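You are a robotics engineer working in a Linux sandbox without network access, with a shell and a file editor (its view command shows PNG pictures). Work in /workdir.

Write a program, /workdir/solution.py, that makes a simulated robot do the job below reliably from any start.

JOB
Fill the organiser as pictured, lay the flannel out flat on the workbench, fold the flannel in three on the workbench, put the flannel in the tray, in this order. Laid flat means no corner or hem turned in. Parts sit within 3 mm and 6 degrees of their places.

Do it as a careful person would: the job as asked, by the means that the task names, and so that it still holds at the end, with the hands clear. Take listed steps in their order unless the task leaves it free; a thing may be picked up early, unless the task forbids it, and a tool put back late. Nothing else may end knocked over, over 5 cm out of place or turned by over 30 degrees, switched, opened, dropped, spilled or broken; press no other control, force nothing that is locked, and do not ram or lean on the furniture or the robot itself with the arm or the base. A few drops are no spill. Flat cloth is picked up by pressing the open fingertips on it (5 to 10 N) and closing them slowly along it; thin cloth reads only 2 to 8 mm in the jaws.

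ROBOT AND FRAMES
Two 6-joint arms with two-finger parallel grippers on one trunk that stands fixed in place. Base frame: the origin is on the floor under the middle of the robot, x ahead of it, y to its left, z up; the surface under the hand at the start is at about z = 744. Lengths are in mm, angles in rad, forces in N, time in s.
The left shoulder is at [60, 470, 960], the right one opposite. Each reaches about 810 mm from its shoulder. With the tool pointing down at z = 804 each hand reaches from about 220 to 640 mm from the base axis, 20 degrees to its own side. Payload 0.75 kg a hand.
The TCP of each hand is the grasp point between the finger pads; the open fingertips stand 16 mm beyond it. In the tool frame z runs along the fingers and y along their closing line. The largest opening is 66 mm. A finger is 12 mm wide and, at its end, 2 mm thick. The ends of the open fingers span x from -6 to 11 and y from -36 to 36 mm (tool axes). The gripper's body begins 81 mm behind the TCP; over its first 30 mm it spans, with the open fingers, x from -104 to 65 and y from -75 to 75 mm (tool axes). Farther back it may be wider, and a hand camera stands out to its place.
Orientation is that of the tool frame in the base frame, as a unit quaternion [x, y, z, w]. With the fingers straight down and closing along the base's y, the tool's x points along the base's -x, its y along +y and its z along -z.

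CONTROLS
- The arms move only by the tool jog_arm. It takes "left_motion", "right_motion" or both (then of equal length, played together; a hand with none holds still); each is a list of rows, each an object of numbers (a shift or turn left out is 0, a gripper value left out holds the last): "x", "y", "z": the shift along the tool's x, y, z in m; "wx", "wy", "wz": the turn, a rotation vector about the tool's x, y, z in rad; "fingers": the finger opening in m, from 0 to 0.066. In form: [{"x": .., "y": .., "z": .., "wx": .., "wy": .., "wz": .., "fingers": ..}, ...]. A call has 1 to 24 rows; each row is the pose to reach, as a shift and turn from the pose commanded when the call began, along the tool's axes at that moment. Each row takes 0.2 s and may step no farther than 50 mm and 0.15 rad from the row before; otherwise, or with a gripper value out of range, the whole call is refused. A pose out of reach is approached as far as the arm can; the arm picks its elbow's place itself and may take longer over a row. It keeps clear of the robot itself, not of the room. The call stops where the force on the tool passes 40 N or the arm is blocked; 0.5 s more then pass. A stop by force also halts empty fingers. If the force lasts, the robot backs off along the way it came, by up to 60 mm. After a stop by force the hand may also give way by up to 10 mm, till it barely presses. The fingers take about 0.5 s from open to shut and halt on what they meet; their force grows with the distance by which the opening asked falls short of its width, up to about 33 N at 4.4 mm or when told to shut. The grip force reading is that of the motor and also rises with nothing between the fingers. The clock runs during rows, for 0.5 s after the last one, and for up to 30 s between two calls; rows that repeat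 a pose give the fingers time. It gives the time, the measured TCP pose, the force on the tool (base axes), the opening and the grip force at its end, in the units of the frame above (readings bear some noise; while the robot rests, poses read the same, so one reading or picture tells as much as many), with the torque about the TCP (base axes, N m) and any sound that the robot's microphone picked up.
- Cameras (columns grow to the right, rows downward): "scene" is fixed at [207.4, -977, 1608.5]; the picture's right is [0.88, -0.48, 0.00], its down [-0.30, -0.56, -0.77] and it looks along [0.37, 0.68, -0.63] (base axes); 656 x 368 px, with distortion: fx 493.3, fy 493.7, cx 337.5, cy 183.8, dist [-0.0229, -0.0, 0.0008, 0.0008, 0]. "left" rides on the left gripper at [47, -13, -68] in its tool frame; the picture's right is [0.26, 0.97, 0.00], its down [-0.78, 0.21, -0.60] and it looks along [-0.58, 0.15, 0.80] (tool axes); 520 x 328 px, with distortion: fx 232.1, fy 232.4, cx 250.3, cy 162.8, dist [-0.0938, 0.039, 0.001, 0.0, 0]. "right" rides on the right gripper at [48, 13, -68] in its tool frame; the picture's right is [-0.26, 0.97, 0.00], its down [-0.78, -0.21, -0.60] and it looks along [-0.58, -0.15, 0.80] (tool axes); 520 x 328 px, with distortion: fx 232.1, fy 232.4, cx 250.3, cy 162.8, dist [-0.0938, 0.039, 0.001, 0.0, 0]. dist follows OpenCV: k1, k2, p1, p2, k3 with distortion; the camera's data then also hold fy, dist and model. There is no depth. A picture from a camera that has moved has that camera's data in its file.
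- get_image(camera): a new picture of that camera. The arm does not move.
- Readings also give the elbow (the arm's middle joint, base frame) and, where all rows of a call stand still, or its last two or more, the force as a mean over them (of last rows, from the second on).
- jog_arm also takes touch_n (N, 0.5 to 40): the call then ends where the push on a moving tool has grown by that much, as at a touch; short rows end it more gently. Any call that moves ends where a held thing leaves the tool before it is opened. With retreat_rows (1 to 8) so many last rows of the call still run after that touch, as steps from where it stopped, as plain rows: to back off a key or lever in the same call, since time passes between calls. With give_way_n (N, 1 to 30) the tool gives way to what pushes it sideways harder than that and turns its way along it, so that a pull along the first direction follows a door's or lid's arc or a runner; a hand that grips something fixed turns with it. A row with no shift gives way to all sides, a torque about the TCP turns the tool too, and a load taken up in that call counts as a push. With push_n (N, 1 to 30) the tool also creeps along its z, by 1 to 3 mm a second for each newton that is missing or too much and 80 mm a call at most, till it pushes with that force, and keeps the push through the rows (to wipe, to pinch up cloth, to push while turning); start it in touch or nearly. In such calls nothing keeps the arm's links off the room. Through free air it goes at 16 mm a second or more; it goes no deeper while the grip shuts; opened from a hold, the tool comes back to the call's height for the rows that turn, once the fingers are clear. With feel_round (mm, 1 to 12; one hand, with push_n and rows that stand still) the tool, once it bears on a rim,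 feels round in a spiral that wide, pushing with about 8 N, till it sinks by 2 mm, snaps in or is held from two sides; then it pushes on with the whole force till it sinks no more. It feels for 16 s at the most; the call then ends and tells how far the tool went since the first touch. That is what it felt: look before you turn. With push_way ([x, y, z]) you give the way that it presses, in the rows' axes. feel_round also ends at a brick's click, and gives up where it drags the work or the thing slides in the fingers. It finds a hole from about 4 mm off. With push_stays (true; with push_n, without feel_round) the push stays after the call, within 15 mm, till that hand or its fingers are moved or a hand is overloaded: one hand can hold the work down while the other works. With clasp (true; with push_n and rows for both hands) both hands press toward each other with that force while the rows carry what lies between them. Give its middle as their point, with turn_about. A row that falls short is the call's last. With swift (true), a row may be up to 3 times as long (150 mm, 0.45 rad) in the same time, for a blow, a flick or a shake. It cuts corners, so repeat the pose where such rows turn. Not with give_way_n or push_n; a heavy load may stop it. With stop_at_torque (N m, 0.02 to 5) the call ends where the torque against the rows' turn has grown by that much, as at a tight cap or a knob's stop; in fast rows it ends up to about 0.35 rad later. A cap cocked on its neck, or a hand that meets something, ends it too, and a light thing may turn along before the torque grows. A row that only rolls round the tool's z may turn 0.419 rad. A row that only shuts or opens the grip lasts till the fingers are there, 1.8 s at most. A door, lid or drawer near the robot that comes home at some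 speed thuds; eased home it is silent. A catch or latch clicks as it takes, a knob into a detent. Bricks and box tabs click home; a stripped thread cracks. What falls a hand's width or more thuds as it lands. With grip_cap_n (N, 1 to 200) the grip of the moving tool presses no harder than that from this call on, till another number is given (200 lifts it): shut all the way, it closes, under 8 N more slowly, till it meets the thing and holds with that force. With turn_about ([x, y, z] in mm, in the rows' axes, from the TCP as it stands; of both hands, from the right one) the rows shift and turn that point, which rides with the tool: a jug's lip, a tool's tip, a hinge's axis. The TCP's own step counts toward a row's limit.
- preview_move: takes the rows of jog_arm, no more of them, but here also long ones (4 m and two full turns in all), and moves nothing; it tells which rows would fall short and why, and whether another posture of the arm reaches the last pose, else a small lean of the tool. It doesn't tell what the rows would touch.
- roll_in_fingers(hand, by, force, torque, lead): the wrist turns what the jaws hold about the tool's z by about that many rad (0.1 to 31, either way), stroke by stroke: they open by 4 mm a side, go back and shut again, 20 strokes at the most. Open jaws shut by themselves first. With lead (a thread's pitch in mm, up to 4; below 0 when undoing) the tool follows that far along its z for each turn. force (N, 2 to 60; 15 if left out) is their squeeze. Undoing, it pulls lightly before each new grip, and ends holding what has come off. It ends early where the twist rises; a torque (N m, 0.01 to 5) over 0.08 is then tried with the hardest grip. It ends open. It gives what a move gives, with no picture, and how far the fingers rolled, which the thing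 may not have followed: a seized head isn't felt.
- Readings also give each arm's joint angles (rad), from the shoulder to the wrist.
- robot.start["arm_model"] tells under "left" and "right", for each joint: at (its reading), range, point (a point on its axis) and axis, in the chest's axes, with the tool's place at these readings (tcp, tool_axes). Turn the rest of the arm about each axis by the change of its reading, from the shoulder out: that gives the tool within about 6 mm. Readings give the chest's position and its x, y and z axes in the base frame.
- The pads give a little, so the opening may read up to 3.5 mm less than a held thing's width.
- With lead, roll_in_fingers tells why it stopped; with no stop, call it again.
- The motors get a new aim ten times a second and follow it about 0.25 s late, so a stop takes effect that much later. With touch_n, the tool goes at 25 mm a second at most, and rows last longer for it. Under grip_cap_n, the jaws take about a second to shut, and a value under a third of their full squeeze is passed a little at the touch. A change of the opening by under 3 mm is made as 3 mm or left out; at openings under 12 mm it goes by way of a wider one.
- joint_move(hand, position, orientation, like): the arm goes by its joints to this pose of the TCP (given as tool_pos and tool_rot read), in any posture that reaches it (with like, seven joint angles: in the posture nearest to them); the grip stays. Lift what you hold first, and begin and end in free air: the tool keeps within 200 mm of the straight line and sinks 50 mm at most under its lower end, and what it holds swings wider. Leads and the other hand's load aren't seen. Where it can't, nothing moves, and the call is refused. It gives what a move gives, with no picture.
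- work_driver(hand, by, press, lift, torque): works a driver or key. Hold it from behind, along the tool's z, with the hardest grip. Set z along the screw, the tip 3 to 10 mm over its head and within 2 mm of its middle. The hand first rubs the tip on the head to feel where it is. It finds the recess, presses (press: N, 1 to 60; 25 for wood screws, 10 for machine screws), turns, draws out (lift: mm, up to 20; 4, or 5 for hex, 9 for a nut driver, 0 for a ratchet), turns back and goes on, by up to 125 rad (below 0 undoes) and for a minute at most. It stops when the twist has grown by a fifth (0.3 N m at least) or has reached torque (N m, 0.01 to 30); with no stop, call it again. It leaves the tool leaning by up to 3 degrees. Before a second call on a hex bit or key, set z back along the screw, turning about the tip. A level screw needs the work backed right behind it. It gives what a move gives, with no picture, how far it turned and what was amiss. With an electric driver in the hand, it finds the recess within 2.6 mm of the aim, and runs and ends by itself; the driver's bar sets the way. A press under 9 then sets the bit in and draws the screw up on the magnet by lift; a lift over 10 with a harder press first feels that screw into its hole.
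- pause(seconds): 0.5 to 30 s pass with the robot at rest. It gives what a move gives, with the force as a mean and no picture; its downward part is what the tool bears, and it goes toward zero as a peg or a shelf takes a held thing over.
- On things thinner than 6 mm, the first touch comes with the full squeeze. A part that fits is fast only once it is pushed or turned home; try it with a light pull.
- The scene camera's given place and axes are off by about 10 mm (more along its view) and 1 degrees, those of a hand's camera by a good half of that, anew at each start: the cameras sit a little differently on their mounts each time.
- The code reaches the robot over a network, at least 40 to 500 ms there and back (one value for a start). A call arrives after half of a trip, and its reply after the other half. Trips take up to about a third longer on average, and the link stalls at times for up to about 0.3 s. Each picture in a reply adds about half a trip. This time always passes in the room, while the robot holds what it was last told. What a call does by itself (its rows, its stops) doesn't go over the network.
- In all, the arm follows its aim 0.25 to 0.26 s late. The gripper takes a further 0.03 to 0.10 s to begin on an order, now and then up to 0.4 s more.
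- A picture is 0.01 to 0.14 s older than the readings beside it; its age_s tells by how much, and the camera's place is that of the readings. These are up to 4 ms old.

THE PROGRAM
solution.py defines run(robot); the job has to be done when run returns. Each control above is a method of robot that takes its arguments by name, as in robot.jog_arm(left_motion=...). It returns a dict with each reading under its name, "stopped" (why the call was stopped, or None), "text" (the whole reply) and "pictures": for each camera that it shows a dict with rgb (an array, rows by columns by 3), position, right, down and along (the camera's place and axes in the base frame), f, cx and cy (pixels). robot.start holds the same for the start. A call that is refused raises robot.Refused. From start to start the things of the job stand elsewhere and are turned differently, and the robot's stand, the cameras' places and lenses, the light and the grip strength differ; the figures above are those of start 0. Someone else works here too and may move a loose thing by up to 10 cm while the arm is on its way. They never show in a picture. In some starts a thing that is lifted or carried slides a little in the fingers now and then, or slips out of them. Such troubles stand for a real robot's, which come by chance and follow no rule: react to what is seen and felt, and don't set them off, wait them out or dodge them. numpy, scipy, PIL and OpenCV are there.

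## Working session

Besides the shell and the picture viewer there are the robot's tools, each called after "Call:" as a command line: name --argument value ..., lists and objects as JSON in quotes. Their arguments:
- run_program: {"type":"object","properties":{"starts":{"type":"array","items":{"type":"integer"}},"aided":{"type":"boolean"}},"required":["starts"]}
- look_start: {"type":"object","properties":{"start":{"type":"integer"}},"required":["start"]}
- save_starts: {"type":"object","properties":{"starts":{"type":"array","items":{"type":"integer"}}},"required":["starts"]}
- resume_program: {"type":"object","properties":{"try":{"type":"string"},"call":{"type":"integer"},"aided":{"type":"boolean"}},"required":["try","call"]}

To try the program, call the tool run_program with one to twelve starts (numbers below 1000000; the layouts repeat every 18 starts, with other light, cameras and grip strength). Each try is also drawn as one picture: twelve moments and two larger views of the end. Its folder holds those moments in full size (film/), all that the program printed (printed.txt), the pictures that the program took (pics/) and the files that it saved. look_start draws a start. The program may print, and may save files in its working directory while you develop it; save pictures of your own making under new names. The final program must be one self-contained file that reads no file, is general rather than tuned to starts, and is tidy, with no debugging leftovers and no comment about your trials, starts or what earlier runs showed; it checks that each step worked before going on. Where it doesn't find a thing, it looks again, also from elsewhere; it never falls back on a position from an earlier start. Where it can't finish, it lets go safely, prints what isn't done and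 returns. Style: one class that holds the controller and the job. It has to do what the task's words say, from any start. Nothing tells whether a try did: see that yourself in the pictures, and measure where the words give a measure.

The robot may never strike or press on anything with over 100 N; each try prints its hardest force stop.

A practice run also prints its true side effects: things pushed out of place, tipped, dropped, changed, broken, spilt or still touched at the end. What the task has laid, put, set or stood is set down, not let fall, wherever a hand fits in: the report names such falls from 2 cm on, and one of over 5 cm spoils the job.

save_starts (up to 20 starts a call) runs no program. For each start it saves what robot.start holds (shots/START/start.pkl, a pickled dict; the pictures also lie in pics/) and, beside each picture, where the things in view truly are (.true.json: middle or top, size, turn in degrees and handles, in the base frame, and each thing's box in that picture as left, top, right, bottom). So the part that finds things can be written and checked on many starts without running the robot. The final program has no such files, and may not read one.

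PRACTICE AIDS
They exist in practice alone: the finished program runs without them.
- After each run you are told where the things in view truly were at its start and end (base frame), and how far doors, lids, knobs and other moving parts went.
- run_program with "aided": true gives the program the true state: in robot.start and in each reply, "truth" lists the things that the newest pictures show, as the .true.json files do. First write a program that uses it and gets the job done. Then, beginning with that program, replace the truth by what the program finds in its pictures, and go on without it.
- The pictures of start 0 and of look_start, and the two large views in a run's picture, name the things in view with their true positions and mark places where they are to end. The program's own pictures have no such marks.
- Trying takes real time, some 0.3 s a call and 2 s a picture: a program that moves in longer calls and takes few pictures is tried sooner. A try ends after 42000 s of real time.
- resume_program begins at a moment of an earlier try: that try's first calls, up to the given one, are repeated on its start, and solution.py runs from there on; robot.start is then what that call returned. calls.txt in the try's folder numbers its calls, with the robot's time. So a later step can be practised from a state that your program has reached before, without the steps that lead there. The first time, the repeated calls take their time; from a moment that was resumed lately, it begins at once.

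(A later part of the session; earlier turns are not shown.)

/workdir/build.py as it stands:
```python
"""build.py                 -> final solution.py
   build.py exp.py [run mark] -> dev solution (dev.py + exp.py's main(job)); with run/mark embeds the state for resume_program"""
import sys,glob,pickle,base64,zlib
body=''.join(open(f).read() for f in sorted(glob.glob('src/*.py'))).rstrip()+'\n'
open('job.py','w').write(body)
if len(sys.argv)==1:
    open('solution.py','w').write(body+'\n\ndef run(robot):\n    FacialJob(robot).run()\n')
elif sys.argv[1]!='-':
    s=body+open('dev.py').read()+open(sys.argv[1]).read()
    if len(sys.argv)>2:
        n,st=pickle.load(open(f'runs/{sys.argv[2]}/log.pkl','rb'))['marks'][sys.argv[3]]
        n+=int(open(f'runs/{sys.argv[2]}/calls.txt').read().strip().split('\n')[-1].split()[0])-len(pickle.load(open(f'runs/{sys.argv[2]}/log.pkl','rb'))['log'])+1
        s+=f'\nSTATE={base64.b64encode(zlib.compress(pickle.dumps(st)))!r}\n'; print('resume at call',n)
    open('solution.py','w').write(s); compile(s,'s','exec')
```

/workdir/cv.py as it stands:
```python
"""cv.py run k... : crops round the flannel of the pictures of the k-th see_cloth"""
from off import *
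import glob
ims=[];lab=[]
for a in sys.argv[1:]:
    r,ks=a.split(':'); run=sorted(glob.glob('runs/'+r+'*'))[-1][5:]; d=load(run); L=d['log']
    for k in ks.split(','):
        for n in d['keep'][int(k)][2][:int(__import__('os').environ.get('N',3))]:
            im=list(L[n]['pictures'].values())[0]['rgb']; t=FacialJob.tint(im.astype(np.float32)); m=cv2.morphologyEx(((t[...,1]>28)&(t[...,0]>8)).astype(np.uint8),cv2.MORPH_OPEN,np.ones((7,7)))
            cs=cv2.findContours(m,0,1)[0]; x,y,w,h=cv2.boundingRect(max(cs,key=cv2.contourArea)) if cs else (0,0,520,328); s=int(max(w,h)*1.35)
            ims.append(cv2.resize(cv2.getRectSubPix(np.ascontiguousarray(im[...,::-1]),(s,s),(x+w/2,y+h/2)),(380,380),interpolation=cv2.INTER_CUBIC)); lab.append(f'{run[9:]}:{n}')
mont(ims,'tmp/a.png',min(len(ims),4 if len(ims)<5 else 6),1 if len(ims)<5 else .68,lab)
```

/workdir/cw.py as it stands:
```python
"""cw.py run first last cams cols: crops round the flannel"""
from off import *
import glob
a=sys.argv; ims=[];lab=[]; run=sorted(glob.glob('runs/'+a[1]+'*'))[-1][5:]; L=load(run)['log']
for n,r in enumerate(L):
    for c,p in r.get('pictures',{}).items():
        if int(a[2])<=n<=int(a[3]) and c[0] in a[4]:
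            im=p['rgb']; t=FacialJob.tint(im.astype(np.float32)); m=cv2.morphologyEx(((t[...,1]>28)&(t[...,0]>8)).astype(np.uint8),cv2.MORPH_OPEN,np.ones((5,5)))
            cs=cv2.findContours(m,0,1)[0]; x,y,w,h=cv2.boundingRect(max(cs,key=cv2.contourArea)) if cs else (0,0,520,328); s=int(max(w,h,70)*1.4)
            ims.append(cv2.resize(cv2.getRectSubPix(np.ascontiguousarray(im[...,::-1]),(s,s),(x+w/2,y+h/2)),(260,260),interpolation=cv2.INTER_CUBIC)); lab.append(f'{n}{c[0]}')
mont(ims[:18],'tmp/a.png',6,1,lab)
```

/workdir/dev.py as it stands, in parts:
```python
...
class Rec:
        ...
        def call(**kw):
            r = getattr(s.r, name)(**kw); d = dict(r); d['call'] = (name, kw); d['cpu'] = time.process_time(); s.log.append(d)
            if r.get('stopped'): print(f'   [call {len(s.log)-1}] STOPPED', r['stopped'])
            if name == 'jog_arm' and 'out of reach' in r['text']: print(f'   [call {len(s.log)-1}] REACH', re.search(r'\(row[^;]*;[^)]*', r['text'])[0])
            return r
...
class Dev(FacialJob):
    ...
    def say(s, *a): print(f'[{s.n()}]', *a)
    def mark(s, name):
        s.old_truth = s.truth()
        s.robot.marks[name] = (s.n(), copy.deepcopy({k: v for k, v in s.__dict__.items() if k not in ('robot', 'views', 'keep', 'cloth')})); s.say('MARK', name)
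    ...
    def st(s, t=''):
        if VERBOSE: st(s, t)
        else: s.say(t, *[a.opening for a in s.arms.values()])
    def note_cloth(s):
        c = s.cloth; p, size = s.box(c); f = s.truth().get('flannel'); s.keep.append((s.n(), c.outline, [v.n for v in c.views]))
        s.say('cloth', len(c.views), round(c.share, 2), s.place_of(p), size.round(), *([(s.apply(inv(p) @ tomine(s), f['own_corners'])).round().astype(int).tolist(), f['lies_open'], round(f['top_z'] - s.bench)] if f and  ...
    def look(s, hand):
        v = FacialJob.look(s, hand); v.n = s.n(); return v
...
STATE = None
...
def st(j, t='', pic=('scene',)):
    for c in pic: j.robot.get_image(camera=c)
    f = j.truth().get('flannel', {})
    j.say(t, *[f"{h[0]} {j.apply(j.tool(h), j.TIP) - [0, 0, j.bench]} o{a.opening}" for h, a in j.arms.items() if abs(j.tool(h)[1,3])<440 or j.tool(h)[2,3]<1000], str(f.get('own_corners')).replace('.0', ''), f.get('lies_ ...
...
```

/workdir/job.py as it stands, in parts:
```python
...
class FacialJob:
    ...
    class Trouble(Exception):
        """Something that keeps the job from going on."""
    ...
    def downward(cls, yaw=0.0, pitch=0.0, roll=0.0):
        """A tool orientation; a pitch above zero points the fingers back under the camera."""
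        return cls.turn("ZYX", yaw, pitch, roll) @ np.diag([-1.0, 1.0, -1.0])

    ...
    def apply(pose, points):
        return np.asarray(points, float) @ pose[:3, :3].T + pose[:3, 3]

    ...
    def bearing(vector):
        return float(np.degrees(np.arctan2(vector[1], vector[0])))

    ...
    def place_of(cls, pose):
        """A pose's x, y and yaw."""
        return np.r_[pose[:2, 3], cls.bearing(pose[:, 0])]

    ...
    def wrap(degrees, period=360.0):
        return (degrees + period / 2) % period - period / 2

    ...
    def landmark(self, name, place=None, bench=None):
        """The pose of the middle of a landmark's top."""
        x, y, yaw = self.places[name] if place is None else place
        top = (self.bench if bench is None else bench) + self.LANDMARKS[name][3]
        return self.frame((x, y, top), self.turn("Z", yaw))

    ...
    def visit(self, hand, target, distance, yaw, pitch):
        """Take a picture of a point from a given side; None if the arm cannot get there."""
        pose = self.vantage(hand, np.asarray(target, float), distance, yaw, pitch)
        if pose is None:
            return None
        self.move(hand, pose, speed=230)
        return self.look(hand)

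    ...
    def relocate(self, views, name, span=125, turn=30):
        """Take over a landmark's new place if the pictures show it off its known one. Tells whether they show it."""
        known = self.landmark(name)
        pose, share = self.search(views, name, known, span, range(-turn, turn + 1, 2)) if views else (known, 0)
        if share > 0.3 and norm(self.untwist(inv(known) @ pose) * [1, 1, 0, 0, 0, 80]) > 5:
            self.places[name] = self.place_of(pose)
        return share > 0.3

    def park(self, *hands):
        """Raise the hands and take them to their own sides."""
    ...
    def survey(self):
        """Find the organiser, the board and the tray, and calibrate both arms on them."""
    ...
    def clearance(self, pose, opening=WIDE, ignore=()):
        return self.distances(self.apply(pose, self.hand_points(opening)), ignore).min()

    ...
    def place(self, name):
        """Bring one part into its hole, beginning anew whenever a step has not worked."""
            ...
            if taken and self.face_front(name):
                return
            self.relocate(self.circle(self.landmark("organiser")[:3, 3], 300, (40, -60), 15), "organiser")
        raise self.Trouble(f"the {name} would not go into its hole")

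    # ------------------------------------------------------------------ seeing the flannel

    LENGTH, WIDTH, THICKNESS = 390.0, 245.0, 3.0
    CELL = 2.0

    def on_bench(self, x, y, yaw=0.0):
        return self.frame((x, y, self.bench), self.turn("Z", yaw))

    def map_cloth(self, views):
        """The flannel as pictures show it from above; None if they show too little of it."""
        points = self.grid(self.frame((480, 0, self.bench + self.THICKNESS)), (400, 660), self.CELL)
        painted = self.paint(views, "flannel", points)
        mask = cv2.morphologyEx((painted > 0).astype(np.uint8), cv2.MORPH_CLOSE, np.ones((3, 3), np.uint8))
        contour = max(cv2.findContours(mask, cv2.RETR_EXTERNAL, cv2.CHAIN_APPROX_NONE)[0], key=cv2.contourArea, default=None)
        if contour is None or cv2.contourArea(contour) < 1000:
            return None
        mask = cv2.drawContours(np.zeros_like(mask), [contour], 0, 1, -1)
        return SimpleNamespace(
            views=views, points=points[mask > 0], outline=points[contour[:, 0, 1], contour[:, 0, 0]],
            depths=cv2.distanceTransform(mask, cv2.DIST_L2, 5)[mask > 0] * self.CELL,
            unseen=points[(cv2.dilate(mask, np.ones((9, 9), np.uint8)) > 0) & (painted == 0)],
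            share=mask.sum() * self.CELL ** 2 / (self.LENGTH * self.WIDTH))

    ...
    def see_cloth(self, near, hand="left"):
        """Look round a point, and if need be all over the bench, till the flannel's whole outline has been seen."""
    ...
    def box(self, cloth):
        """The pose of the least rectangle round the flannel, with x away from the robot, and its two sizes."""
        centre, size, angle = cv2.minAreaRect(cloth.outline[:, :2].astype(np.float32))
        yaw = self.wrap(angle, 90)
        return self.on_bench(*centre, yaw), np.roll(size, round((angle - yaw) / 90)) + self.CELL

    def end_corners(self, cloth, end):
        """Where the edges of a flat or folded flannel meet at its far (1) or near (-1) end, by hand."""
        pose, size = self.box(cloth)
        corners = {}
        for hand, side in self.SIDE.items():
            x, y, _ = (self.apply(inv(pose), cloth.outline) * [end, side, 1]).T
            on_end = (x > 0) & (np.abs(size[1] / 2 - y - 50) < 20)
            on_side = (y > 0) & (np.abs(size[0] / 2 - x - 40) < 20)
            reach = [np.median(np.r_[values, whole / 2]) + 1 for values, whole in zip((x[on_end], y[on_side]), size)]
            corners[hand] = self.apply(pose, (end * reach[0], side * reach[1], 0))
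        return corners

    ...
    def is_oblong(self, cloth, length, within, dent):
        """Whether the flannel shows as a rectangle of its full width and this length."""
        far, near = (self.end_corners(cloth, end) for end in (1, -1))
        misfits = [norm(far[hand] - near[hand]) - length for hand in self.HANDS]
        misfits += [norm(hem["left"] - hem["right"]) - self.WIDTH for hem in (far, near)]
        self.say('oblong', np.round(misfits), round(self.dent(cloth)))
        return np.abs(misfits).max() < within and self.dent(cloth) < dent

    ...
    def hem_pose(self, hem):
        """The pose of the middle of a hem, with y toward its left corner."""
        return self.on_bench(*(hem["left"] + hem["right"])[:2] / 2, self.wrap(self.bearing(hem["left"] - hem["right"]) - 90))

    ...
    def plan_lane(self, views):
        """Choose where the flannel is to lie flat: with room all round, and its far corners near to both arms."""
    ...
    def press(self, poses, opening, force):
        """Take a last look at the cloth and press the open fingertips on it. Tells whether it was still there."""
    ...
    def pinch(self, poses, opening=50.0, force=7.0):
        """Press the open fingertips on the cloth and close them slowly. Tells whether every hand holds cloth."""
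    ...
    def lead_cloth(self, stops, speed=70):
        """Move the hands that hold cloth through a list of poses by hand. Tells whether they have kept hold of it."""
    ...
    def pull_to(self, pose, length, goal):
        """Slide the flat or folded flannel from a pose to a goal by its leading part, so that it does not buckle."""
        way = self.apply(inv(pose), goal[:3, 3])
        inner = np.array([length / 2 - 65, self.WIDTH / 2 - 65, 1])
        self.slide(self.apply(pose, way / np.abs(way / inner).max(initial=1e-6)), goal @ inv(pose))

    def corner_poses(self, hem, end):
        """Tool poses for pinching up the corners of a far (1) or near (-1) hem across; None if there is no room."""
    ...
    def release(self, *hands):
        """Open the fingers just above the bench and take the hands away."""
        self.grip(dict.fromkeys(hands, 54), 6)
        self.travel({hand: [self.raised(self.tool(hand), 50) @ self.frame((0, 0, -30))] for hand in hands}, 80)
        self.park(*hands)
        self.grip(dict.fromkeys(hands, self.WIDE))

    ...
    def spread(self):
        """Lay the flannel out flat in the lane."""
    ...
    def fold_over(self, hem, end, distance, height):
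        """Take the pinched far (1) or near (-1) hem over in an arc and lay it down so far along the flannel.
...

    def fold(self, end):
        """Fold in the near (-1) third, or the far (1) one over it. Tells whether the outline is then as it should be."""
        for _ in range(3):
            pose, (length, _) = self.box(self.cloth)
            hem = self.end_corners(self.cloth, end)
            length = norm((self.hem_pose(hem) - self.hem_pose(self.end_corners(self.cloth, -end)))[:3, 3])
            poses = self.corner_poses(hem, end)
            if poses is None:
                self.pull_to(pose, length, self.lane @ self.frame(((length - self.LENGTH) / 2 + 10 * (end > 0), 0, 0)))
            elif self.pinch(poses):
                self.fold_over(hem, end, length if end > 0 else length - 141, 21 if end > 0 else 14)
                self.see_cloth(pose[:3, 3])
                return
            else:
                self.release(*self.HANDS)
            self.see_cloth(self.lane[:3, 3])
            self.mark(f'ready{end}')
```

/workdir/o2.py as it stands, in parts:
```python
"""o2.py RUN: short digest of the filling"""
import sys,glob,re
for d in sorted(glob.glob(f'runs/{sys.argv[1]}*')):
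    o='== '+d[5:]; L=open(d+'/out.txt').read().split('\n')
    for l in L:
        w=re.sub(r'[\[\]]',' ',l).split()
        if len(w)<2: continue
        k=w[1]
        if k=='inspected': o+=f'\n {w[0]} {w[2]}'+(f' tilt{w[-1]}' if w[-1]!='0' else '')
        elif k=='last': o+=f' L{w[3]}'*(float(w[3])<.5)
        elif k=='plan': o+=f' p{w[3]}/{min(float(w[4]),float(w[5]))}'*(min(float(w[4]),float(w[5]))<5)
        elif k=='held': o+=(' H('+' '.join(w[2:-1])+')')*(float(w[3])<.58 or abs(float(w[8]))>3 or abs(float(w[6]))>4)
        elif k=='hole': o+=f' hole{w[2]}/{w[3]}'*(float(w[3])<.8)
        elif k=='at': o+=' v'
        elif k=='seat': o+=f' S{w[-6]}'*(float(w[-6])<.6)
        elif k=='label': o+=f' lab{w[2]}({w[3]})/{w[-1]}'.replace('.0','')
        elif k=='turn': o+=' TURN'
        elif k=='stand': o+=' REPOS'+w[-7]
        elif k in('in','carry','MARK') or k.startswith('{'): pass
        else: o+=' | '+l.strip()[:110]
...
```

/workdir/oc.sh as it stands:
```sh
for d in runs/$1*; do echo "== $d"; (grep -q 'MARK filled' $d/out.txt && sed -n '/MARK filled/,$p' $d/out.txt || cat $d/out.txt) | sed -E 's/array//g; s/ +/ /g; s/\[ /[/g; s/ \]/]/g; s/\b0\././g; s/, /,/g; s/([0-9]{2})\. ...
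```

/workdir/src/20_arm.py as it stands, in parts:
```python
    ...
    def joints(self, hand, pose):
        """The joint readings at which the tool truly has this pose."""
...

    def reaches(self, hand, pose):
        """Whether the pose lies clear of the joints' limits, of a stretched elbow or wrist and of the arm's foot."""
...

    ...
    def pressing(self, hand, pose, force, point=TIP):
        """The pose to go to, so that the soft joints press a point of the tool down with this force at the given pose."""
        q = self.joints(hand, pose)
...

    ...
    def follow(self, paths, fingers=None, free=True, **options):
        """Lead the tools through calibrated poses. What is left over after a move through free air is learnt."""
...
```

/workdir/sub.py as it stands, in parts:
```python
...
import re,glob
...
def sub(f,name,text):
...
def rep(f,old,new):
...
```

View /workdir/tmp/a.png

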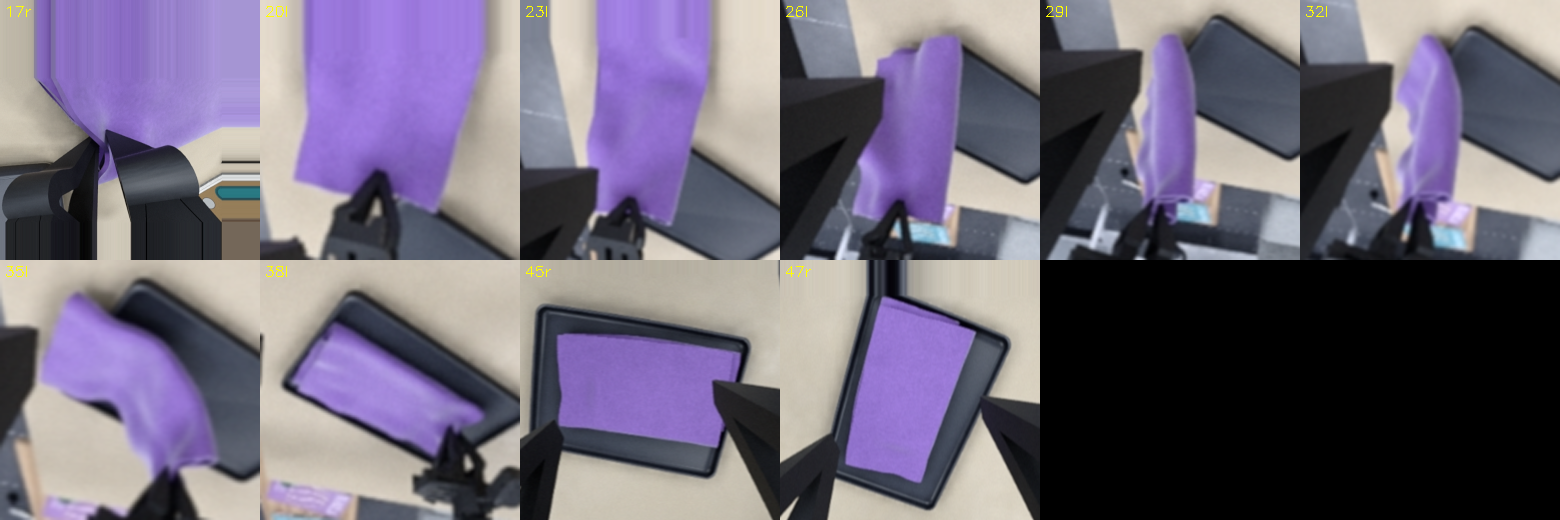

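```bash
cd /workdir
python3 - <<'E'
from sub import *
sub('70','box','')
rep('70','''        return SimpleNamespace(
            views=views, points=points[mask > 0], outline=points[contour[:, 0, 1], contour[:, 0, 0]],
''','''        outline = points[contour[:, 0, 1], contour[:, 0, 0]]
        centre, size, angle = cv2.minAreaRect(outline[:, :2].astype(np.float32))
        boxes = [(self.wrap(angle + 90 * quarter, 180), np.roll(size, quarter)) for quarter in (0, 1)]
        yaw, size = min(boxes, key=lambda box: abs(box[1][1] - self.WIDTH) + 0.6 * abs(box[0]))
        return SimpleNamespace(
            views=views, points=points[mask > 0], outline=outline, pose=self.on_bench(*centre, yaw), size=size,
''')
rep('70','''"""The flannel as pictures show it from above; None if they show too little of it."""''','''"""The flannel from above, with the pose and size of a rectangle round it; None if too little of it shows."""''')
rep('70','pose, size = self.box(cloth)\n        corners = {}','pose, size, corners = cloth.pose, cloth.size, {}')
sub('80','fold','''
    def fold(self, end):
        """Fold in the near (-1) third, or the far (1) one over it. Tells whether the outline is then as it should be."""
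        before, after = (self.LENGTH, self.FOLDED_ONCE) if end < 0 else (self.FOLDED_ONCE, self.FOLDED)
        for _ in range(4):
            pose = self.cloth.pose
            hem, other = (self.end_corners(self.cloth, way) for way in (end, -end))
            length = norm((self.hem_pose(hem) - self.hem_pose(other))[:3, 3])
            poses = self.corner_poses(hem, end)
            if poses is None:
                self.pull_to(pose, length, self.lane @ self.frame(((length - self.LENGTH) / 2 + 8, 0, 0)))
            elif self.pinch(poses):
                self.fold_over(hem, end, length if end > 0 else length - 141, 21 if end > 0 else 14)
            else:
                self.release(*self.HANDS)
            if not self.is_oblong(self.see_cloth(self.lane[:3, 3]), before, 22, 16):
                break
        return self.is_oblong(self.cloth, after, 22, 16)
''')
rep('70','''    CELL = 2.0
''','''    FOLDED_ONCE, FOLDED = 268.0, 136.0
    CELL = 2.0
''')
open('src/85_tray.py','w').write('''
    # ------------------------------------------------------------------ the flannel into the tray

    SCOOP = 36.0

    def scooping(self, end, flip, opening):
        """The tool pose that has one fingertip on the folded flannel and the other on the bench beyond its end."""
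        roll = np.degrees(np.arcsin(3 * self.THICKNESS / max(opening, 28)))
        return self.dangling(end, flip, -self.SCOOP, 3 * self.THICKNESS, roll) @ self.frame((0, -flip * opening / 2, 0))

    def dangling(self, frame, flip, ahead, height, roll=0.0):
        """The tool pose that holds an end of the folded flannel square across a frame's x axis."""
        return frame @ self.frame((ahead, 0, height), self.downward(90 * flip, 0, roll * flip)) @ self.frame(-self.TIP)

    def dangle_along(self, hand, frame, flip, stops):
        """Such poses for a list of stops, each rolled as the reach needs; None if one is out of reach."""
        poses = []
        for ahead, height, roll in stops:
            options = (self.dangling(frame, flip, ahead, height, roll + more) for more in sorted(range(-48, 49, 4), key=abs))
            poses.append(next((pose for pose in options if self.reaches(hand, pose) and self.joints(hand, pose)[2] > 0.5), None))
        return None if any(pose is None for pose in poses) else poses

    def into_tray(self, hand, flip, heading):
        """Poses that trail the hanging flannel out along the tray, the way that is nearest to a heading; or None."""
        x, y, yaw = self.places["tray"]
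        frame = self.on_bench(x, y, heading + self.wrap(yaw - heading, 180))
        return self.dangle_along(hand, frame, flip, [(-120, 258, 0), (-120, 218, 0), (-20, 125, 0), (96, 16, 15)])

    def plan_stowing(self):
        """The hand, the end of the folded flannel and the way into the tray that need the least turn and lean."""
        far, near = (self.end_corners(self.cloth, way) for way in (1, -1))
        plans = []
        for hand, (corner, side), flip, heading in itertools.product(self.HANDS, self.SIDE.items(), (1, -1), (0, 180)):
            end = self.on_bench(*(far[corner] + near[corner])[:2] / 2, self.bearing(side * self.cloth.pose[:, 1]))
            grip = self.scooping(end, flip, 50)
            lift = self.dangle_along(hand, end, flip, [(-26, 60, 15), (-30, 160, 0), (-40, 258, 0)])
            lay = self.into_tray(hand, flip, heading)
            if lift and lay and self.reaches(hand, grip) and self.clearance(grip, 50, ["bench"]) > 0:
                turn = self.joints(hand, lay[0])[5] - self.joints(hand, lift[-1])[5]
                plans.append((abs(turn) / 10 + sum(pose[2, 2] for pose in lift + lay), hand, end, flip, heading, lift))
        return min(plans, key=lambda plan: plan[0])[1:] if plans else None

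    def scoop(self, hand, end, flip):
        """Pin all layers with one fingertip and push their edge up against it with the other. Tells whether they are held."""
        if not self.press({hand: self.scooping(end, flip, 50)}, 50, 8):
            return False
        for _ in range(4):
            openings = np.r_[np.arange(self.arms[hand].opening - 4, 8, -4), 4, 0, 0]
            poses = [self.arms[hand].drift @ self.scooping(end, flip, max(opening, 8)) for opening in openings]
            if not self.follow({hand: [self.pressing(hand, pose, 8) for pose in poses]}, {hand: openings}, free=False):
                break
        self.st('scooped')
        return self.arms[hand].opening > 4

    def in_tray(self, cloth):
        """Whether the flannel's outline lies within the tray's rim."""
        excess = np.abs(self.apply(inv(self.landmark("tray")), cloth.outline))[:, :2] - self.LANDMARKS["tray"][:2]
        self.say('in tray', excess.max(0))
        return excess.max() < 0

    def stow(self):
        """Put the folded flannel in the tray. Tells whether it lies there, still folded."""
        for _ in range(4):
            self.find_tray()
            plan = self.plan_stowing()
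            if plan is None:
                raise self.Trouble("the flannel cannot be carried to the tray")
            hand, end, flip, heading, lift = plan
            self.say('stow', hand, self.place_of(end), flip, heading)
            if self.scoop(hand, end, flip):
                lay = self.into_tray(hand, flip, heading)
                if self.lead_cloth([{hand: pose} for pose in lift + lay[:1]]):
                    self.relocate([self.look(hand)], "tray")
                    self.lead_cloth([{hand: pose} for pose in self.into_tray(hand, flip, heading) or lay])
            self.release(hand)
            cloth = self.see_cloth(self.landmark("tray")[:3, 3], "right")
            if not self.is_oblong(cloth, self.FOLDED, 26, 18):
                return False
            if self.in_tray(cloth):
                return True
        return False

    def find_tray(self):
        """Look whether the tray still stands where it did, and search for it if it is not there."""
        views = [self.visit("right", self.landmark("tray")[:3, 3], 400, yaw, 20) for yaw in (90, 10)]
        if not self.relocate([view for view in views if view], "tray"):
            raise self.Trouble("the tray was not found")
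''')
open('src/90_run.py','w').write('''
    # ------------------------------------------------------------------ the job

    def run(self):
        views = self.survey()
        self.mark('surveyed')
        for name in self.HOLES:
            self.place(name)
        self.park("left")
        self.grip({"left": self.WIDE})
        self.mark('filled')
        cloth = self.see_cloth(self.apply(self.landmark("board"), (40, -290, 0)))
        self.plan_lane(views + cloth.views)
        self.say('lane', self.place_of(self.lane), 'front', self.place_of(self.front))
        self.mark('lane')
        self.flannel()

    def flannel(self):
        self.spread()
        self.mark('flat')
        self.say('fold1', self.fold(-1))
        self.mark('fold1')
        self.say('fold2', self.fold(1))
        self.mark('fold2')
        self.say('stowed', self.stow())
''')
E
sed -i 's/p, size = s.box(c)/p, size = c.pose, c.size/' dev.py
cat > e16.py <<'E'

def main(j):
    if STATE:
        j.see_cloth(j.lane[:3,3]); j.flannel()
    else: j.run()
E
python3 build.py e16.py
```

```text
(no output)
```

Call:
run_program --starts '[36,41,52,44]' --aided true

```text
start 36: the program ran to its end; ended at 743 s after 404 calls; force stops 0; side effects: none; picture: runs/036_start36/film.png
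truly, at the start (base frame, mm): cleanser bottle middle [406.0, 219.0, 791.0], turned -88.0 degrees; rose toner flask middle [407.0, 470.0, 756.0], turned -13.0 degrees; serum dropper bottle middle [331.0, 353.0, 786.0], turned -50.0 degrees; clay mask pot middle [323.0, 291.0, 770.0], turned -88.0 degrees; mask mixing cup middle [337.0, 188.0, 768.0], turned 34.0 degrees; eye balm pot middle [275.0, 372.0, 768.0], turned -168.0 degrees; flannel middle [488.0, 2.0, 756.0], its own corners [[511.0, -90.0, 742.0], [502.0, -19.0, 742.0], [526.0, 185.0, 750.0], [633.0, -32.0, 743.0]], 41% lying open; workbench top [641.0, -41.0, 739.0], turned -88.0 degrees; cloth tray top [488.0, -311.0, 743.0], turned -115.0 degrees; facial kit board middle [437.0, 296.0, 743.0], turned -88.0 degrees; tray middle [488.0, -311.0, 749.0], turned -115.0 degrees; facial organiser middle [532.0, 300.0, 760.0], turned -88.0 degrees
truly, at the end (base frame, mm): cleanser bottle middle [560.0, 367.0, 801.0], turned -87.0 degrees; rose toner flask middle [563.0, 301.0, 799.0], turned -87.0 degrees; serum dropper bottle middle [566.0, 234.0, 796.0], turned -88.0 degrees; clay mask pot middle [500.0, 364.0, 780.0], turned -86.0 degrees; mask mixing cup middle [503.0, 298.0, 778.0], turned -132.0 degrees; eye balm pot middle [506.0, 232.0, 778.0], turned -84.0 degrees; flannel middle [375.0, -12.0, 749.0], its own corners [[427.0, -134.0, 750.0], [418.0, 96.0, 760.0], [311.0, 107.0, 764.0], [315.0, -115.0, 755.0]], 36% lying open; workbench top [641.0, -41.0, 739.0], turned -88.0 degrees; cloth tray top [488.0, -311.0, 743.0], turned -115.0 degrees; tray middle [488.0, -311.0, 749.0], turned -115.0 degrees; facial kit board middle [438.0, 296.0, 743.0], turned -88.0 degrees; facial organiser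 middle [532.0, 300.0, 760.0], turned -88.0 degrees

start 41: the program ran to its end; ended at 730 s after 386 calls; force stops 0; side effects: none; picture: runs/036_start41/film.png
truly, at the start (base frame, mm): cleanser bottle middle [415.0, 384.0, 786.0], turned -91.0 degrees; rose toner flask middle [418.0, 534.0, 784.0], turned -91.0 degrees; serum dropper bottle middle [417.0, 459.0, 781.0], turned -91.0 degrees; clay mask pot middle [350.0, 478.0, 765.0], turned -38.0 degrees; mask mixing cup middle [298.0, 354.0, 763.0], turned -63.0 degrees; eye balm pot middle [304.0, 581.0, 763.0], turned -21.0 degrees; flannel middle [484.0, 162.0, 751.0], its own corners [[501.0, 68.0, 737.0], [497.0, 140.0, 737.0], [533.0, 343.0, 745.0], [627.0, 119.0, 738.0]], 41% lying open; workbench top [634.0, 109.0, 734.0], turned -91.0 degrees; cloth tray top [427.0, -93.0, 738.0], turned -84.0 degrees; tray middle [427.0, -93.0, 744.0], turned -84.0 degrees; facial kit board middle [452.0, 458.0, 738.0], turned -91.0 degrees; facial organiser middle [547.0, 456.0, 755.0], turned -91.0 degrees
truly, at the end (base frame, mm): cleanser bottle middle [579.0, 522.0, 796.0], turned -91.0 degrees; rose toner flask middle [578.0, 455.0, 794.0], turned -90.0 degrees; serum dropper bottle middle [577.0, 389.0, 791.0], turned -90.0 degrees; clay mask pot middle [519.0, 523.0, 775.0], turned -92.0 degrees; mask mixing cup middle [518.0, 457.0, 773.0], turned 113.0 degrees; eye balm pot middle [516.0, 391.0, 773.0], turned -94.0 degrees; flannel middle [392.0, 178.0, 739.0], its own corners [[390.0, 62.0, 745.0], [391.0, 293.0, 749.0], [555.0, 294.0, 737.0], [542.0, 55.0, 746.0]], 73% lying open; workbench top [634.0, 109.0, 734.0], turned -91.0 degrees; cloth tray top [428.0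, -95.0, 738.0], turned -84.0 degrees; facial kit board middle [452.0, 458.0, 738.0], turned -91.0 degrees; tray middle [428.0, -95.0, 744.0], turned -84.0 degrees; facial organiser middle [547.0, 456.0, 755.0], turned -91.0 degrees

start 52: the program ran to its end; ended at 743 s after 412 calls; force stops 0; side effects: none; picture: runs/036_start52/film.png
truly, at the start (base frame, mm): cleanser bottle middle [402.0, 290.0, 788.0], turned -90.0 degrees; rose toner flask middle [340.0, 482.0, 786.0], turned -98.0 degrees; serum dropper bottle middle [402.0, 365.0, 783.0], turned -90.0 degrees; clay mask pot middle [339.0, 372.0, 767.0], turned 81.0 degrees; mask mixing cup middle [322.0, 287.0, 765.0], turned -90.0 degrees; eye balm pot middle [281.0, 442.0, 765.0], turned 54.0 degrees; flannel middle [476.0, 69.0, 753.0], its own corners [[495.0, -24.0, 739.0], [489.0, 47.0, 738.0], [520.0, 251.0, 747.0], [619.0, 29.0, 740.0]], 41% lying open; workbench top [627.0, 20.0, 736.0], turned -90.0 degrees; cloth tray top [475.0, -214.0, 740.0], turned -88.0 degrees; tray middle [475.0, -214.0, 746.0], turned -88.0 degrees; facial kit board middle [437.0, 365.0, 740.0], turned -90.0 degrees
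truly, at the end (base frame, mm): cleanser bottle middle [562.0, 430.0, 798.0], turned -89.0 degrees; rose toner flask middle [562.0, 365.0, 796.0], turned -88.0 degrees; serum dropper bottle middle [563.0, 298.0, 793.0], turned -91.0 degrees; clay mask pot middle [503.0, 431.0, 777.0], turned -90.0 degrees; mask mixing cup middle [501.0, 365.0, 775.0], turned 155.0 degrees; flannel middle [293.0, 7.0, 703.0], its own corners [[225.0, -126.0, 583.0], [218.0, 119.0, 574.0], [453.0, 132.0, 740.0], [455.0, -103.0, 746.0]], 61% lying open; workbench top [627.0, 20.0, 736.0], turned -90.0 degrees; cloth tray top [474.0, -215.0, 740.0], turned -88.0 degrees; facial kit board middle [437.0, 365.0, 740.0], turned -90.0 degrees; facial organiser middle [532.0, 365.0, 757.0], turned -90.0 degrees; tray middle [474.0, -215.0, 746.0], turned -88.0 degrees

start 44: the program ran to its end; ended at 490 s after 350 calls; force stops 0; side effects: none; picture: runs/036_start44/film.png
truly, at the start (base frame, mm): cleanser bottle middle [470.0, 286.0, 795.0], turned -91.0 degrees; rose toner flask middle [450.0, 542.0, 760.0], turned -70.0 degrees; serum dropper bottle middle [471.0, 361.0, 790.0], turned -91.0 degrees; clay mask pot middle [388.0, 404.0, 774.0], turned -174.0 degrees; mask mixing cup middle [392.0, 248.0, 772.0], turned -46.0 degrees; eye balm pot middle [362.0, 468.0, 772.0], turned -178.0 degrees; flannel middle [541.0, 64.0, 760.0], its own corners [[558.0, -30.0, 746.0], [553.0, 42.0, 746.0], [588.0, 245.0, 754.0], [684.0, 22.0, 747.0]], 41% lying open; workbench top [691.0, 12.0, 743.0], turned -91.0 degrees; cloth tray top [489.0, -199.0, 747.0], turned -96.0 degrees; tray middle [489.0, -199.0, 753.0], turned -96.0 degrees; facial kit board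 middle [506.0, 360.0, 747.0], turned -91.0 degrees; facial organiser middle [601.0, 359.0, 764.0], turned -91.0 degrees
truly, at the end (base frame, mm): cleanser bottle middle [633.0, 424.0, 805.0], turned -90.0 degrees; rose toner flask middle [632.0, 357.0, 803.0], turned -91.0 degrees; serum dropper bottle middle [457.0, 327.0, 790.0], turned -88.0 degrees; clay mask pot middle [388.0, 404.0, 774.0], turned -174.0 degrees; mask mixing cup middle [393.0, 248.0, 772.0], turned -46.0 degrees; eye balm pot middle [363.0, 468.0, 772.0], turned -178.0 degrees; flannel middle [541.0, 64.0, 760.0], its own corners [[558.0, -30.0, 746.0], [553.0, 42.0, 746.0], [588.0, 245.0, 754.0], [684.0, 22.0, 747.0]], 41% lying open; workbench top [691.0, 12.0, 743.0], turned -91.0 degrees; cloth tray top [489.0, -199.0, 747.0], turned -96.0 degrees; facial kit board middle [506.0, 360.0, 747.0], turned -91.0 degrees; facial organiser middle [601.0, 359.0, 764.0], turned -91.0 degrees; facial leaflet middle [830.0, 239.0, 876.0], turned -95.0 degrees; tray middle [489.0, -199.0, 753.0], turned -96.0 degrees
```

```bash
cd /workdir && sed -i 's/(drift|hems|MARK|pinched|led)/(drift|hems|MARK|pinched|led|pressed|oblong|slid|scooped|in tray)/' oc.sh; sed -i "s/s.say(t, \*\[a.opening for a in s.arms.values()\])/t != 'led' and s.say(t, *[a.opening for a in s.arms.values() if a.opening < 60])/" dev.py; bash oc.sh 036 '^~led'; python3 o2.py 036 | cut -c1-260
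```

```text
== runs/036_start36
~MARK filled
[286] cloth 2 .39 [488 37 25] [226 246] [[-24,-124,3],[-3,-55,3],[102,121,11],[111,-121,4]] .41 57
[286] lane [474 2. .] front [235 242 3.]; MARK lane; hems [3.5]
[286] slide left [489 19 738] [-110 -37 .] -25; drift [11 14 -.] .86; pressed 9.8; pressed 2.1; slid 65 66.0
[303] cloth 4 .49 [410 13 7.1] [235 246] [[-19,-119,3],[2,-50,2],[110,124,3],[116,-122,4]] .5 48; MARK spread0; oblong [-212 -163 -2. -73] 7; hems [3.9,2.3,7.3]; drift [-. 1. -.] .99; drift [1. 1. -.] .99; pressed -1.3 1.3; pressed .0 .0; pinched 3.6 4.4
[328] cloth 3 .99 [476 -12 1.9] [399 247] [[-197,-124,3],[-185,121,13],[195,122,3],[193,-108,9]] .99 14; MARK spread1; oblong [-. 2. -8. 3.] 8; MARK flat; drift [-. 1. -.] .74
[342] cloth 3 .99 [476 -12 1.5] [398 248] [[-195,-125,3],[-185,120,13],[195,124,3],[194,-106,9]] .99 14; oblong [2. 6. -7. 3.] 8; drift [-. -. -.] .84; drift [-2. -1. -.] .99; pressed -.5 .7; pressed -.1 .1
 [call 350] STOPPED stopped in row 7 (left hand): the held thing left the tool; the commanded pose is now the measured one; pinched 2.4 2.4
[372] cloth 4 .71 [445 -15 .7] [280 254] [[-22,-116,12],[-12,102,11],[138,127,3],[134,-113,9]] .71 23; oblong [-114 -116 -1. 5.] 8; oblong [8. 6. -1. 5.] 8
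[372] fold1 True; MARK fold1; drift [1. 1. -.] .99; drift [-. 1. -.] .99; pressed -.7 1.9; pressed .2 -.0
 [call 379] STOPPED stopped in row 9 (right hand): the held thing left the tool; the commanded pose is now the measured one; pinched 3.2 4.0
[400] cloth 3 .36 [382 -9.8 2.3] [138 261] [[49,-122,11],[45,108,21],[-61,122,25],[-63,-100,16]] .36 33; oblong [-135 -134 14 10] 6; oblong [-3. -2. 14 10] 6
[400] fold2 True; MARK fold2
Traceback (most recent call last):
 File "solution.py",line 1895,in run
 try: main(job)
 ~~~~^^^^^
 File "solution.py",line 1923,in main
 else: j.run()
 ~~~~~^^
 File "solution.py",line 1838,in run
 self.flannel()
 ~~~~~~~~~~~~^^
 File "solution.py",line 1847,in flannel
 self.say('stowed',self.stow())
 ~~~~~~~~~^^
 File "solution.py",line 1802,in stow
 raise self.Trouble("the flannel cannot be carried to the tray")
<run_path>.FacialJob.Trouble: the flannel cannot be carried to the tray

== runs/036_start41
~MARK filled
[223] cloth 2 .4 [486 195 21] [226 245] [[-27,-123,3],[-5,-55,3],[102,122,11],[108,-121,4]] .41 59
[223] lane [462 177 -2.] front [249 304 -1.5]; MARK lane; hems [6.0,2.9]
[223] slide left [487 176 730] [-120 -15 .] -23; drift [3. 3. -.] .78; pressed 5.9; pressed .6; slid 66 66.0
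[238] cloth 3 .44 [386 181 3.8] [235 245] [[-24,-116,3],[-2,-37,2],[100,124,3],[113,-122,4]] .44 55; MARK spread0; oblong [-233 -162 -4. -89] 6; hems [3.8,2.7]
[238] slide left [381 156 730] [-14 4.6 .] -9; drift [-. -. -.] .92; pressed 2.2; pressed -.0; slid 66 66.0
[253] cloth 3 .45 [378 186 -1.4] [234 244] [[-26,-116,3],[-6,-36,2],[101,124,3],[113,-122,4]] .45 53; MARK spread1; oblong [-229 -162 -3. -86] 9; hems [3.9,2.5]; drift [-. -. -.] 1.0; drift [-1. -2. -.] .99; pressed -.8 5.2; pressed -.3 -.1; pinched 3.8 5.4
 [call 266] REACH (row 10: joint 2 at its end (1 is at the shoulder); short by 5.0 mm and .0 rad
 [call 268] REACH (row 1: joint 2 at its end (1 is at the shoulder); short by 7.0 mm and .0 rad
 [call 270] REACH (row 1: joint 2 at its end (1 is at the shoulder); short by 8.0 mm and .0 rad
[282] cloth 3 .84 [402 181 -2.3] [339 249] [[-165,-123,-64],[-188,121,-46],[164,117,3],[161,-114,12]] .86 15; MARK spread2
[282] slide left [504 174 730] [88 -4.7 .] 1; drift [-. -. -.] 1.0; pressed -.4; pressed -.0; slid 65 66.0
[297] cloth 3 1.01 [451 172 -2.1] [398 247] [[-200,-124,3],[-197,120,8],[190,124,3],[191,-117,12]] 1.0 15; MARK spread3; oblong [3. 3. -1. 1.] 8; MARK flat; drift [-1. -. -.] .86; drift [-6. -1. -.] .98; pressed 2.4 3.4; pressed -.3 .8; pinched 2.8 4.4
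[322] cloth 3 .72 [437 169 -1.8] [282 250] [[-22,-115,11],[-25,113,15],[135,123,3],[130,-117,12]] .73 24; oblong [-110 -116 1. 3.] 8; oblong [12 6. 1. 3.] 8
[322] fold1 True; MARK fold1
[322] slide left [365 200 730] [-23 10 .] 0; drift [-. -. -.] 1.0; pressed 1.9; pressed .6; slid 65 65.6
[337] cloth 3 .72 [421 181 -2.] [280 250] [[-21,-118,11],[-28,114,15],[135,120,3],[131,-120,12]] .72 24; oblong [11 8. -. 3.] 9
[337] slide left [347 163 730] [-7.3 -1.7 .] 0; drift [-. -. -.] 1.0; pressed 2.3; pressed .3; slid 65 65.6
[352] cloth 3 .71 [419 181 -2.2] [279 248] [[-21,-117,11],[-28,114,15],[135,121,3],[132,-119,12]] .73 24; oblong [10 8. -1. 2.] 8
[352] slide left [344 155 730] [-5.4 -2.2 .] 0; drift [-. -. -.] 1.0; pressed 1.9; pressed .6; slid 65 65.6
[367] cloth 3 .71 [420 181 -1.7] [279 250] [[-22,-118,11],[-28,114,15],[135,119,3],[130,-120,12]] .73 24; oblong [10 6. -2. 3.] 7
[367] slide left [346 155 730] [-6.8 -2. .] 0; drift [-. -. -.] 1.0; pressed 1.9; pressed -.0; slid 65 65.6
[382] cloth 3 .71 [419 180 -1.8] [279 250] [[-22,-117,11],[-28,114,15],[135,120,3],[130,-119,12]] .73 24; oblong [11 8. -2. 3.] 7; oblong [143 140 -2. 3.] 7
[382] fold2 False; MARK fold2
Traceback (most recent call last):
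 File "solution.py",line 1895,in run
 try: main(job)
 ~~~~^^^^^
 File "solution.py",line 1923,in main
 else: j.run()
 ~~~~~^^
 File "solution.py",line 1838,in run
 self.flannel()
 ~~~~~~~~~~~~^^
 File "solution.py",line 1847,in flannel
 self.say('stowed',self.stow())
 ~~~~~~~~~^^
 File "solution.py",line 1802,in stow
 raise self.Trouble("the flannel cannot be carried to the tray")
<run_path>.FacialJob.Trouble: the flannel cannot be carried to the tray

== runs/036_start44
~MARK surveyed
[43] inspected cleanser [469 287 795] 0
[44] plan -20 -20 22 23.8
[46] last look .85 [-.5 .2 .]
[48] carry 67
[52] held 1 .76 [. -. .3 -.1 -.2 -.] 36.1
[52] hole 412 1.0 [-.3 .3]
[52] hole 55 1.0 [-.1 .]
[53] at [-.4 -.4 2.9]
[54] in [-.9 .9 -7.9]
[55] in [1.1 -.2 -15]
[56] held 1 .75 [-.1 . . . . .] 36.1
[57] in [1. -. -15]
[63] seat cleanser .85 [1.2 -.2 .9] .6 2
[63] label .2 1.0 true -1.0
[69] inspected toner [447 544 758] 90
[78] stand toner 7.2 [-37 88 .] [-. -5.6 -8.3]
[80] last look .55 [.5 -.8 .]
[83] carry 43
[88] held 1 .61 [-.4 3.5 .4 2.6 .3 1.] 33.4
[98] inspected toner [467 448 792] 0
[99] plan 0 0 35 7.9
[101] last look .79 [-.1 -.2 -.]
[104] carry 68
[108] held 1 .61 [.2 -.6 1. -.6 -.7 -.2] 33.4
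[108] hole 260 .97 [.4 .]
[108] hole 38 1.0 [. .1]
[110] at [-.6 -.3 2.3]
[111] in [-.1 .5 -4.4]
[112] in [.8 -1. -14]
[113] held 1 .63 [-.9 .2 .1 .2 .6 .2] 33.4
[114] in [.1 -1. -14]
[120] seat toner .74 [-1.8 -.9 -.4] 2.0 2
[120] label .2 1.0 true .0
[126] inspected serum [469 362 789] 0
[135] stand serum 7.3 [-48 -33 .] [. . -10]
[138] last look .81 [-.3 . .]
[140] carry 18
[144] held 1 .65 [.1 -. 1.5 .6 -.7 .] 25.7
[154] inspected serum [457 330 790] 0
[163] stand serum 7.3 [-48 -33 .] [. . -10]
[166] last look .77 [-.1 -.1 .]
[171] carry 17
[175] held 1 .6 [.5 -1. 1.7 -.8 -1.8 -.] 26.0
[185] inspected serum [456 329 790] 0
[194] stand serum 7.3 [-48 -33 .] [. . -10]
[197] last look .8 [-.1 -.1 .]
[199] carry 17
[203] held 1 .62 [.1 -.3 1.2 .5 -.7 -.] 25.7
[213] inspected serum [457 330 789] 0
[222] stand serum 7.3 [-48 -33 .] [. . -10]
[225] last look .79 [-.4 -.3 .]
[228] carry 18
[232] held 1 .69 [-.2 -.1 1.6 .8 -.4 .1] 25.7
[242] inspected serum [456 330 790] 0
[251] stand serum 7.3 [-48 -33 .] [. . -10]
[254] last look .76 [-. -.1 .]
[257] carry 17
[261] held 1 .63 [-.1 -.2 1.2 .6 .2 -.] 25.7
[271] inspected serum [455 330 789] 0
[280] stand serum 7.3 [-48 -33 .] [. . -10]
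[283] last look .77 [-.2 -.1 .]
[286] carry 18
[290] held 1 .61 [-.3 -.4 1.5 .8 -.5 -.1] 25.7
[300] inspected serum [457 329 789] 0
[309] stand serum 7.3 [-48 -33 .] [. . -10]
[312] last look .77 [-.4 .2 .]
[314] carry 17
[318] held 1 .63 [.2 -.1 .9 .3 -.5 .] 25.7
[328] inspected serum [455 329 790] 0
[337] stand serum 7.3 [-48 -33 .] [. . -10]
[340] last look .78 [-.2 . .]
[342] carry 17
[346] held 1 .65 [. -.1 1.1 .8 -.1 .] 25.3
Traceback (most recent call last):
 File "solution.py",line 1895,in run
 try: main(job)
 ~~~~^^^^^
 File "solution.py",line 1923,in main
 else: j.run()
 ~~~~~^^
 File "solution.py",line 1830,in run
 self.place(name)
 ~~~~~~~~~~^^^^^^
 File "solution.py",line 1377,in place
 raise self.Trouble(f"the {name} would not go into its hole")
<run_path>.FacialJob.Trouble: the serum would not go into its hole

== runs/036_start52
~MARK filled
[328] cloth 3 .4 [472 102 23] [227 245] [[-28,-122,3],[-6,-54,2],[103,122,11],[107,-121,4]] .41 57
[328] lane [431 17 2.] front [231 305 .]; MARK lane; hems [3.2]
[328] slide left [473 83 735] [-136 -89 .] -22; drift [3. 3. -.] .85; pressed 9.3; pressed 2.1; slid 65 66.0
[343] cloth 3 .47 [362 21 10] [241 245] [[-28,-118,3],[-7,-36,2],[104,125,3],[114,-122,4]] .47 54; MARK spread0; oblong [-226 -158 -3. -78] 9; hems [3.6,2.0]; drift [-1. -. -.] .99; drift [-3. -. -.] .99; pressed -.5 .6; pressed .1 -.1; pinched 3.8 4.3
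[367] cloth 3 1.01 [434 10 1.9] [400 248] [[-196,-126,3],[-195,121,8],[194,121,4],[190,-109,10]] .97 15; MARK spread1
[367] slide left [393 65 735] [-4.9 8.4 .] -1; drift [-. -. -.] 1.0; pressed .8; pressed -.4; slid 66 66.0
[382] cloth 3 1.02 [434 13 1.8] [400 252] [[-195,-127,3],[-198,118,8],[194,119,4],[189,-111,10]] .99 13; MARK spread2
[382] slide left [387 66 735] [-4.7 6.6 .] -1; drift [-. -. -.] 1.0; pressed .4; pressed .4; slid 66 66.0
[397] cloth 3 1.02 [433 13 1.3] [398 253] [[-194,-129,3],[-198,117,8],[194,120,3],[190,-111,10]] 1.0 11; MARK spread3; hems [2.0,2.1]
[397] slide left [514 3. 735] [-177 -9. .] 3; drift [-. -. -.] 1.0; pressed 2.1; pressed -.2; slid 66 66.0
[412] cloth 3 .6 [343 11 .] [242 250] [[-116,-135,-153],[-125,109,-162],[109,125,4],[114,-110,10]] .61 13; MARK spread4
Traceback (most recent call last):
 File "solution.py",line 1895,in run
 try: main(job)
 ~~~~^^^^^
 File "solution.py",line 1923,in main
 else: j.run()
 ~~~~~^^
 File "solution.py",line 1838,in run
 self.flannel()
 ~~~~~~~~~~~~^^
 File "solution.py",line 1841,in flannel
 self.spread()
 ~~~~~~~~~~~^^
 File "solution.py",line 1695,in spread
 raise self.Trouble("the flannel would not lie flat")
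<run_path>.FacialJob.Trouble: the flannel would not lie flat

== 036_start36
 44 cleanser | [call 51] STOPPED stopped in row 5 (left hand): the held thing left the tool; the commanded pose is now the me S0.4; 74 cleanser lab-0(1)/-1
 103 toner tilt90 REPOS7.0; 133 toner lab0.2(1)/-1; 160 serum lab0(3)/0; 189 clay lab-1(2)/-2; 225 cup
 253 eye v lab-1.9(2)/-4 | [286] cloth 2 0.39 [488.1  37.9  25. ] [226. 246.] [[-24, -124, 3], [-3, -55, 3], [102, 121, 11], [111, -121,  | [286] lane [474.   2.   0.] front [235.9 242.6   3. ] | [286] hems [3.5] | [286] slide left [489.5  19.8 738.1] [-110.5 
== 036_start41; 49 cleanser lab0.9(1)/0; 77 toner lab-0.1(1)/-1; 103 serum lab-1.9(2)/-1
 130 clay v H(1 0.73 -2.6 0.6 0.9 0.9 3.4 0.) lab2(2)/1; 160 cup
 194 eye v lab2(2)/3 | [223] cloth 2 0.4 [486.4 195.2  21.3] [226. 245.] [[-27, -123, 3], [-5, -55, 3], [102, 122, 11], [108, -121, 4 | [223] lane [462.5 177.6  -2. ] front [249.7 304.6  -1.5] | [223] hems [6.0, 2.9] | [223] slide left [487.1 176.2 730.8] [-12
== 036_start44; 43 cleanser lab0.2(1)/-1
 69 toner tilt90 REPOS7.2; 98 toner lab0.2(1)/0
 126 serum REPOS7.3
 154 serum REPOS7.3
 185 serum REPOS7.3
 213 serum REPOS7.3
 242 serum REPOS7.3
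 271 serum REPOS7.3
 300 serum REPOS7.3
 328 serum REPOS7.3 | Traceback (most recent call last): | File "solution.py", line 1895, in run | try: main(job) | File "solution.py", line 1923, in main | else: j.run() | File "solution.py", line 1830, in run | File "solution.py", line 1377, in place | raise
== 036_start52; 43 cleanser lab0(1)/-1
 100 toner H(12 0.57 0.1 0.3 0.9 0.6 -0.5 -1.9) v H(1 0.59 -2.9 -0.1 0.9 -0.1 3.5 -0.4) v lab-0.6(1)/-2
 152 serum v lab-5(3)/-4 TURN lab1(3)/1; 222 clay lab0.1(2)/0
 265 cup L0.44 v
 296 eye v lab0(2)/2 | [328] cloth 3 0.4 [472.8 102.7  23.5] [227. 245.] [[-28, -122, 3], [-6, -54, 2], [103, 122, 11], [107, -121, 4 | [328] lane [431.1  17.3   2. ] front [231. 305.   0.] | [328] hems [3.2] | [328] slide left [473.4  83.7 735.4] [-136.5  -89
```

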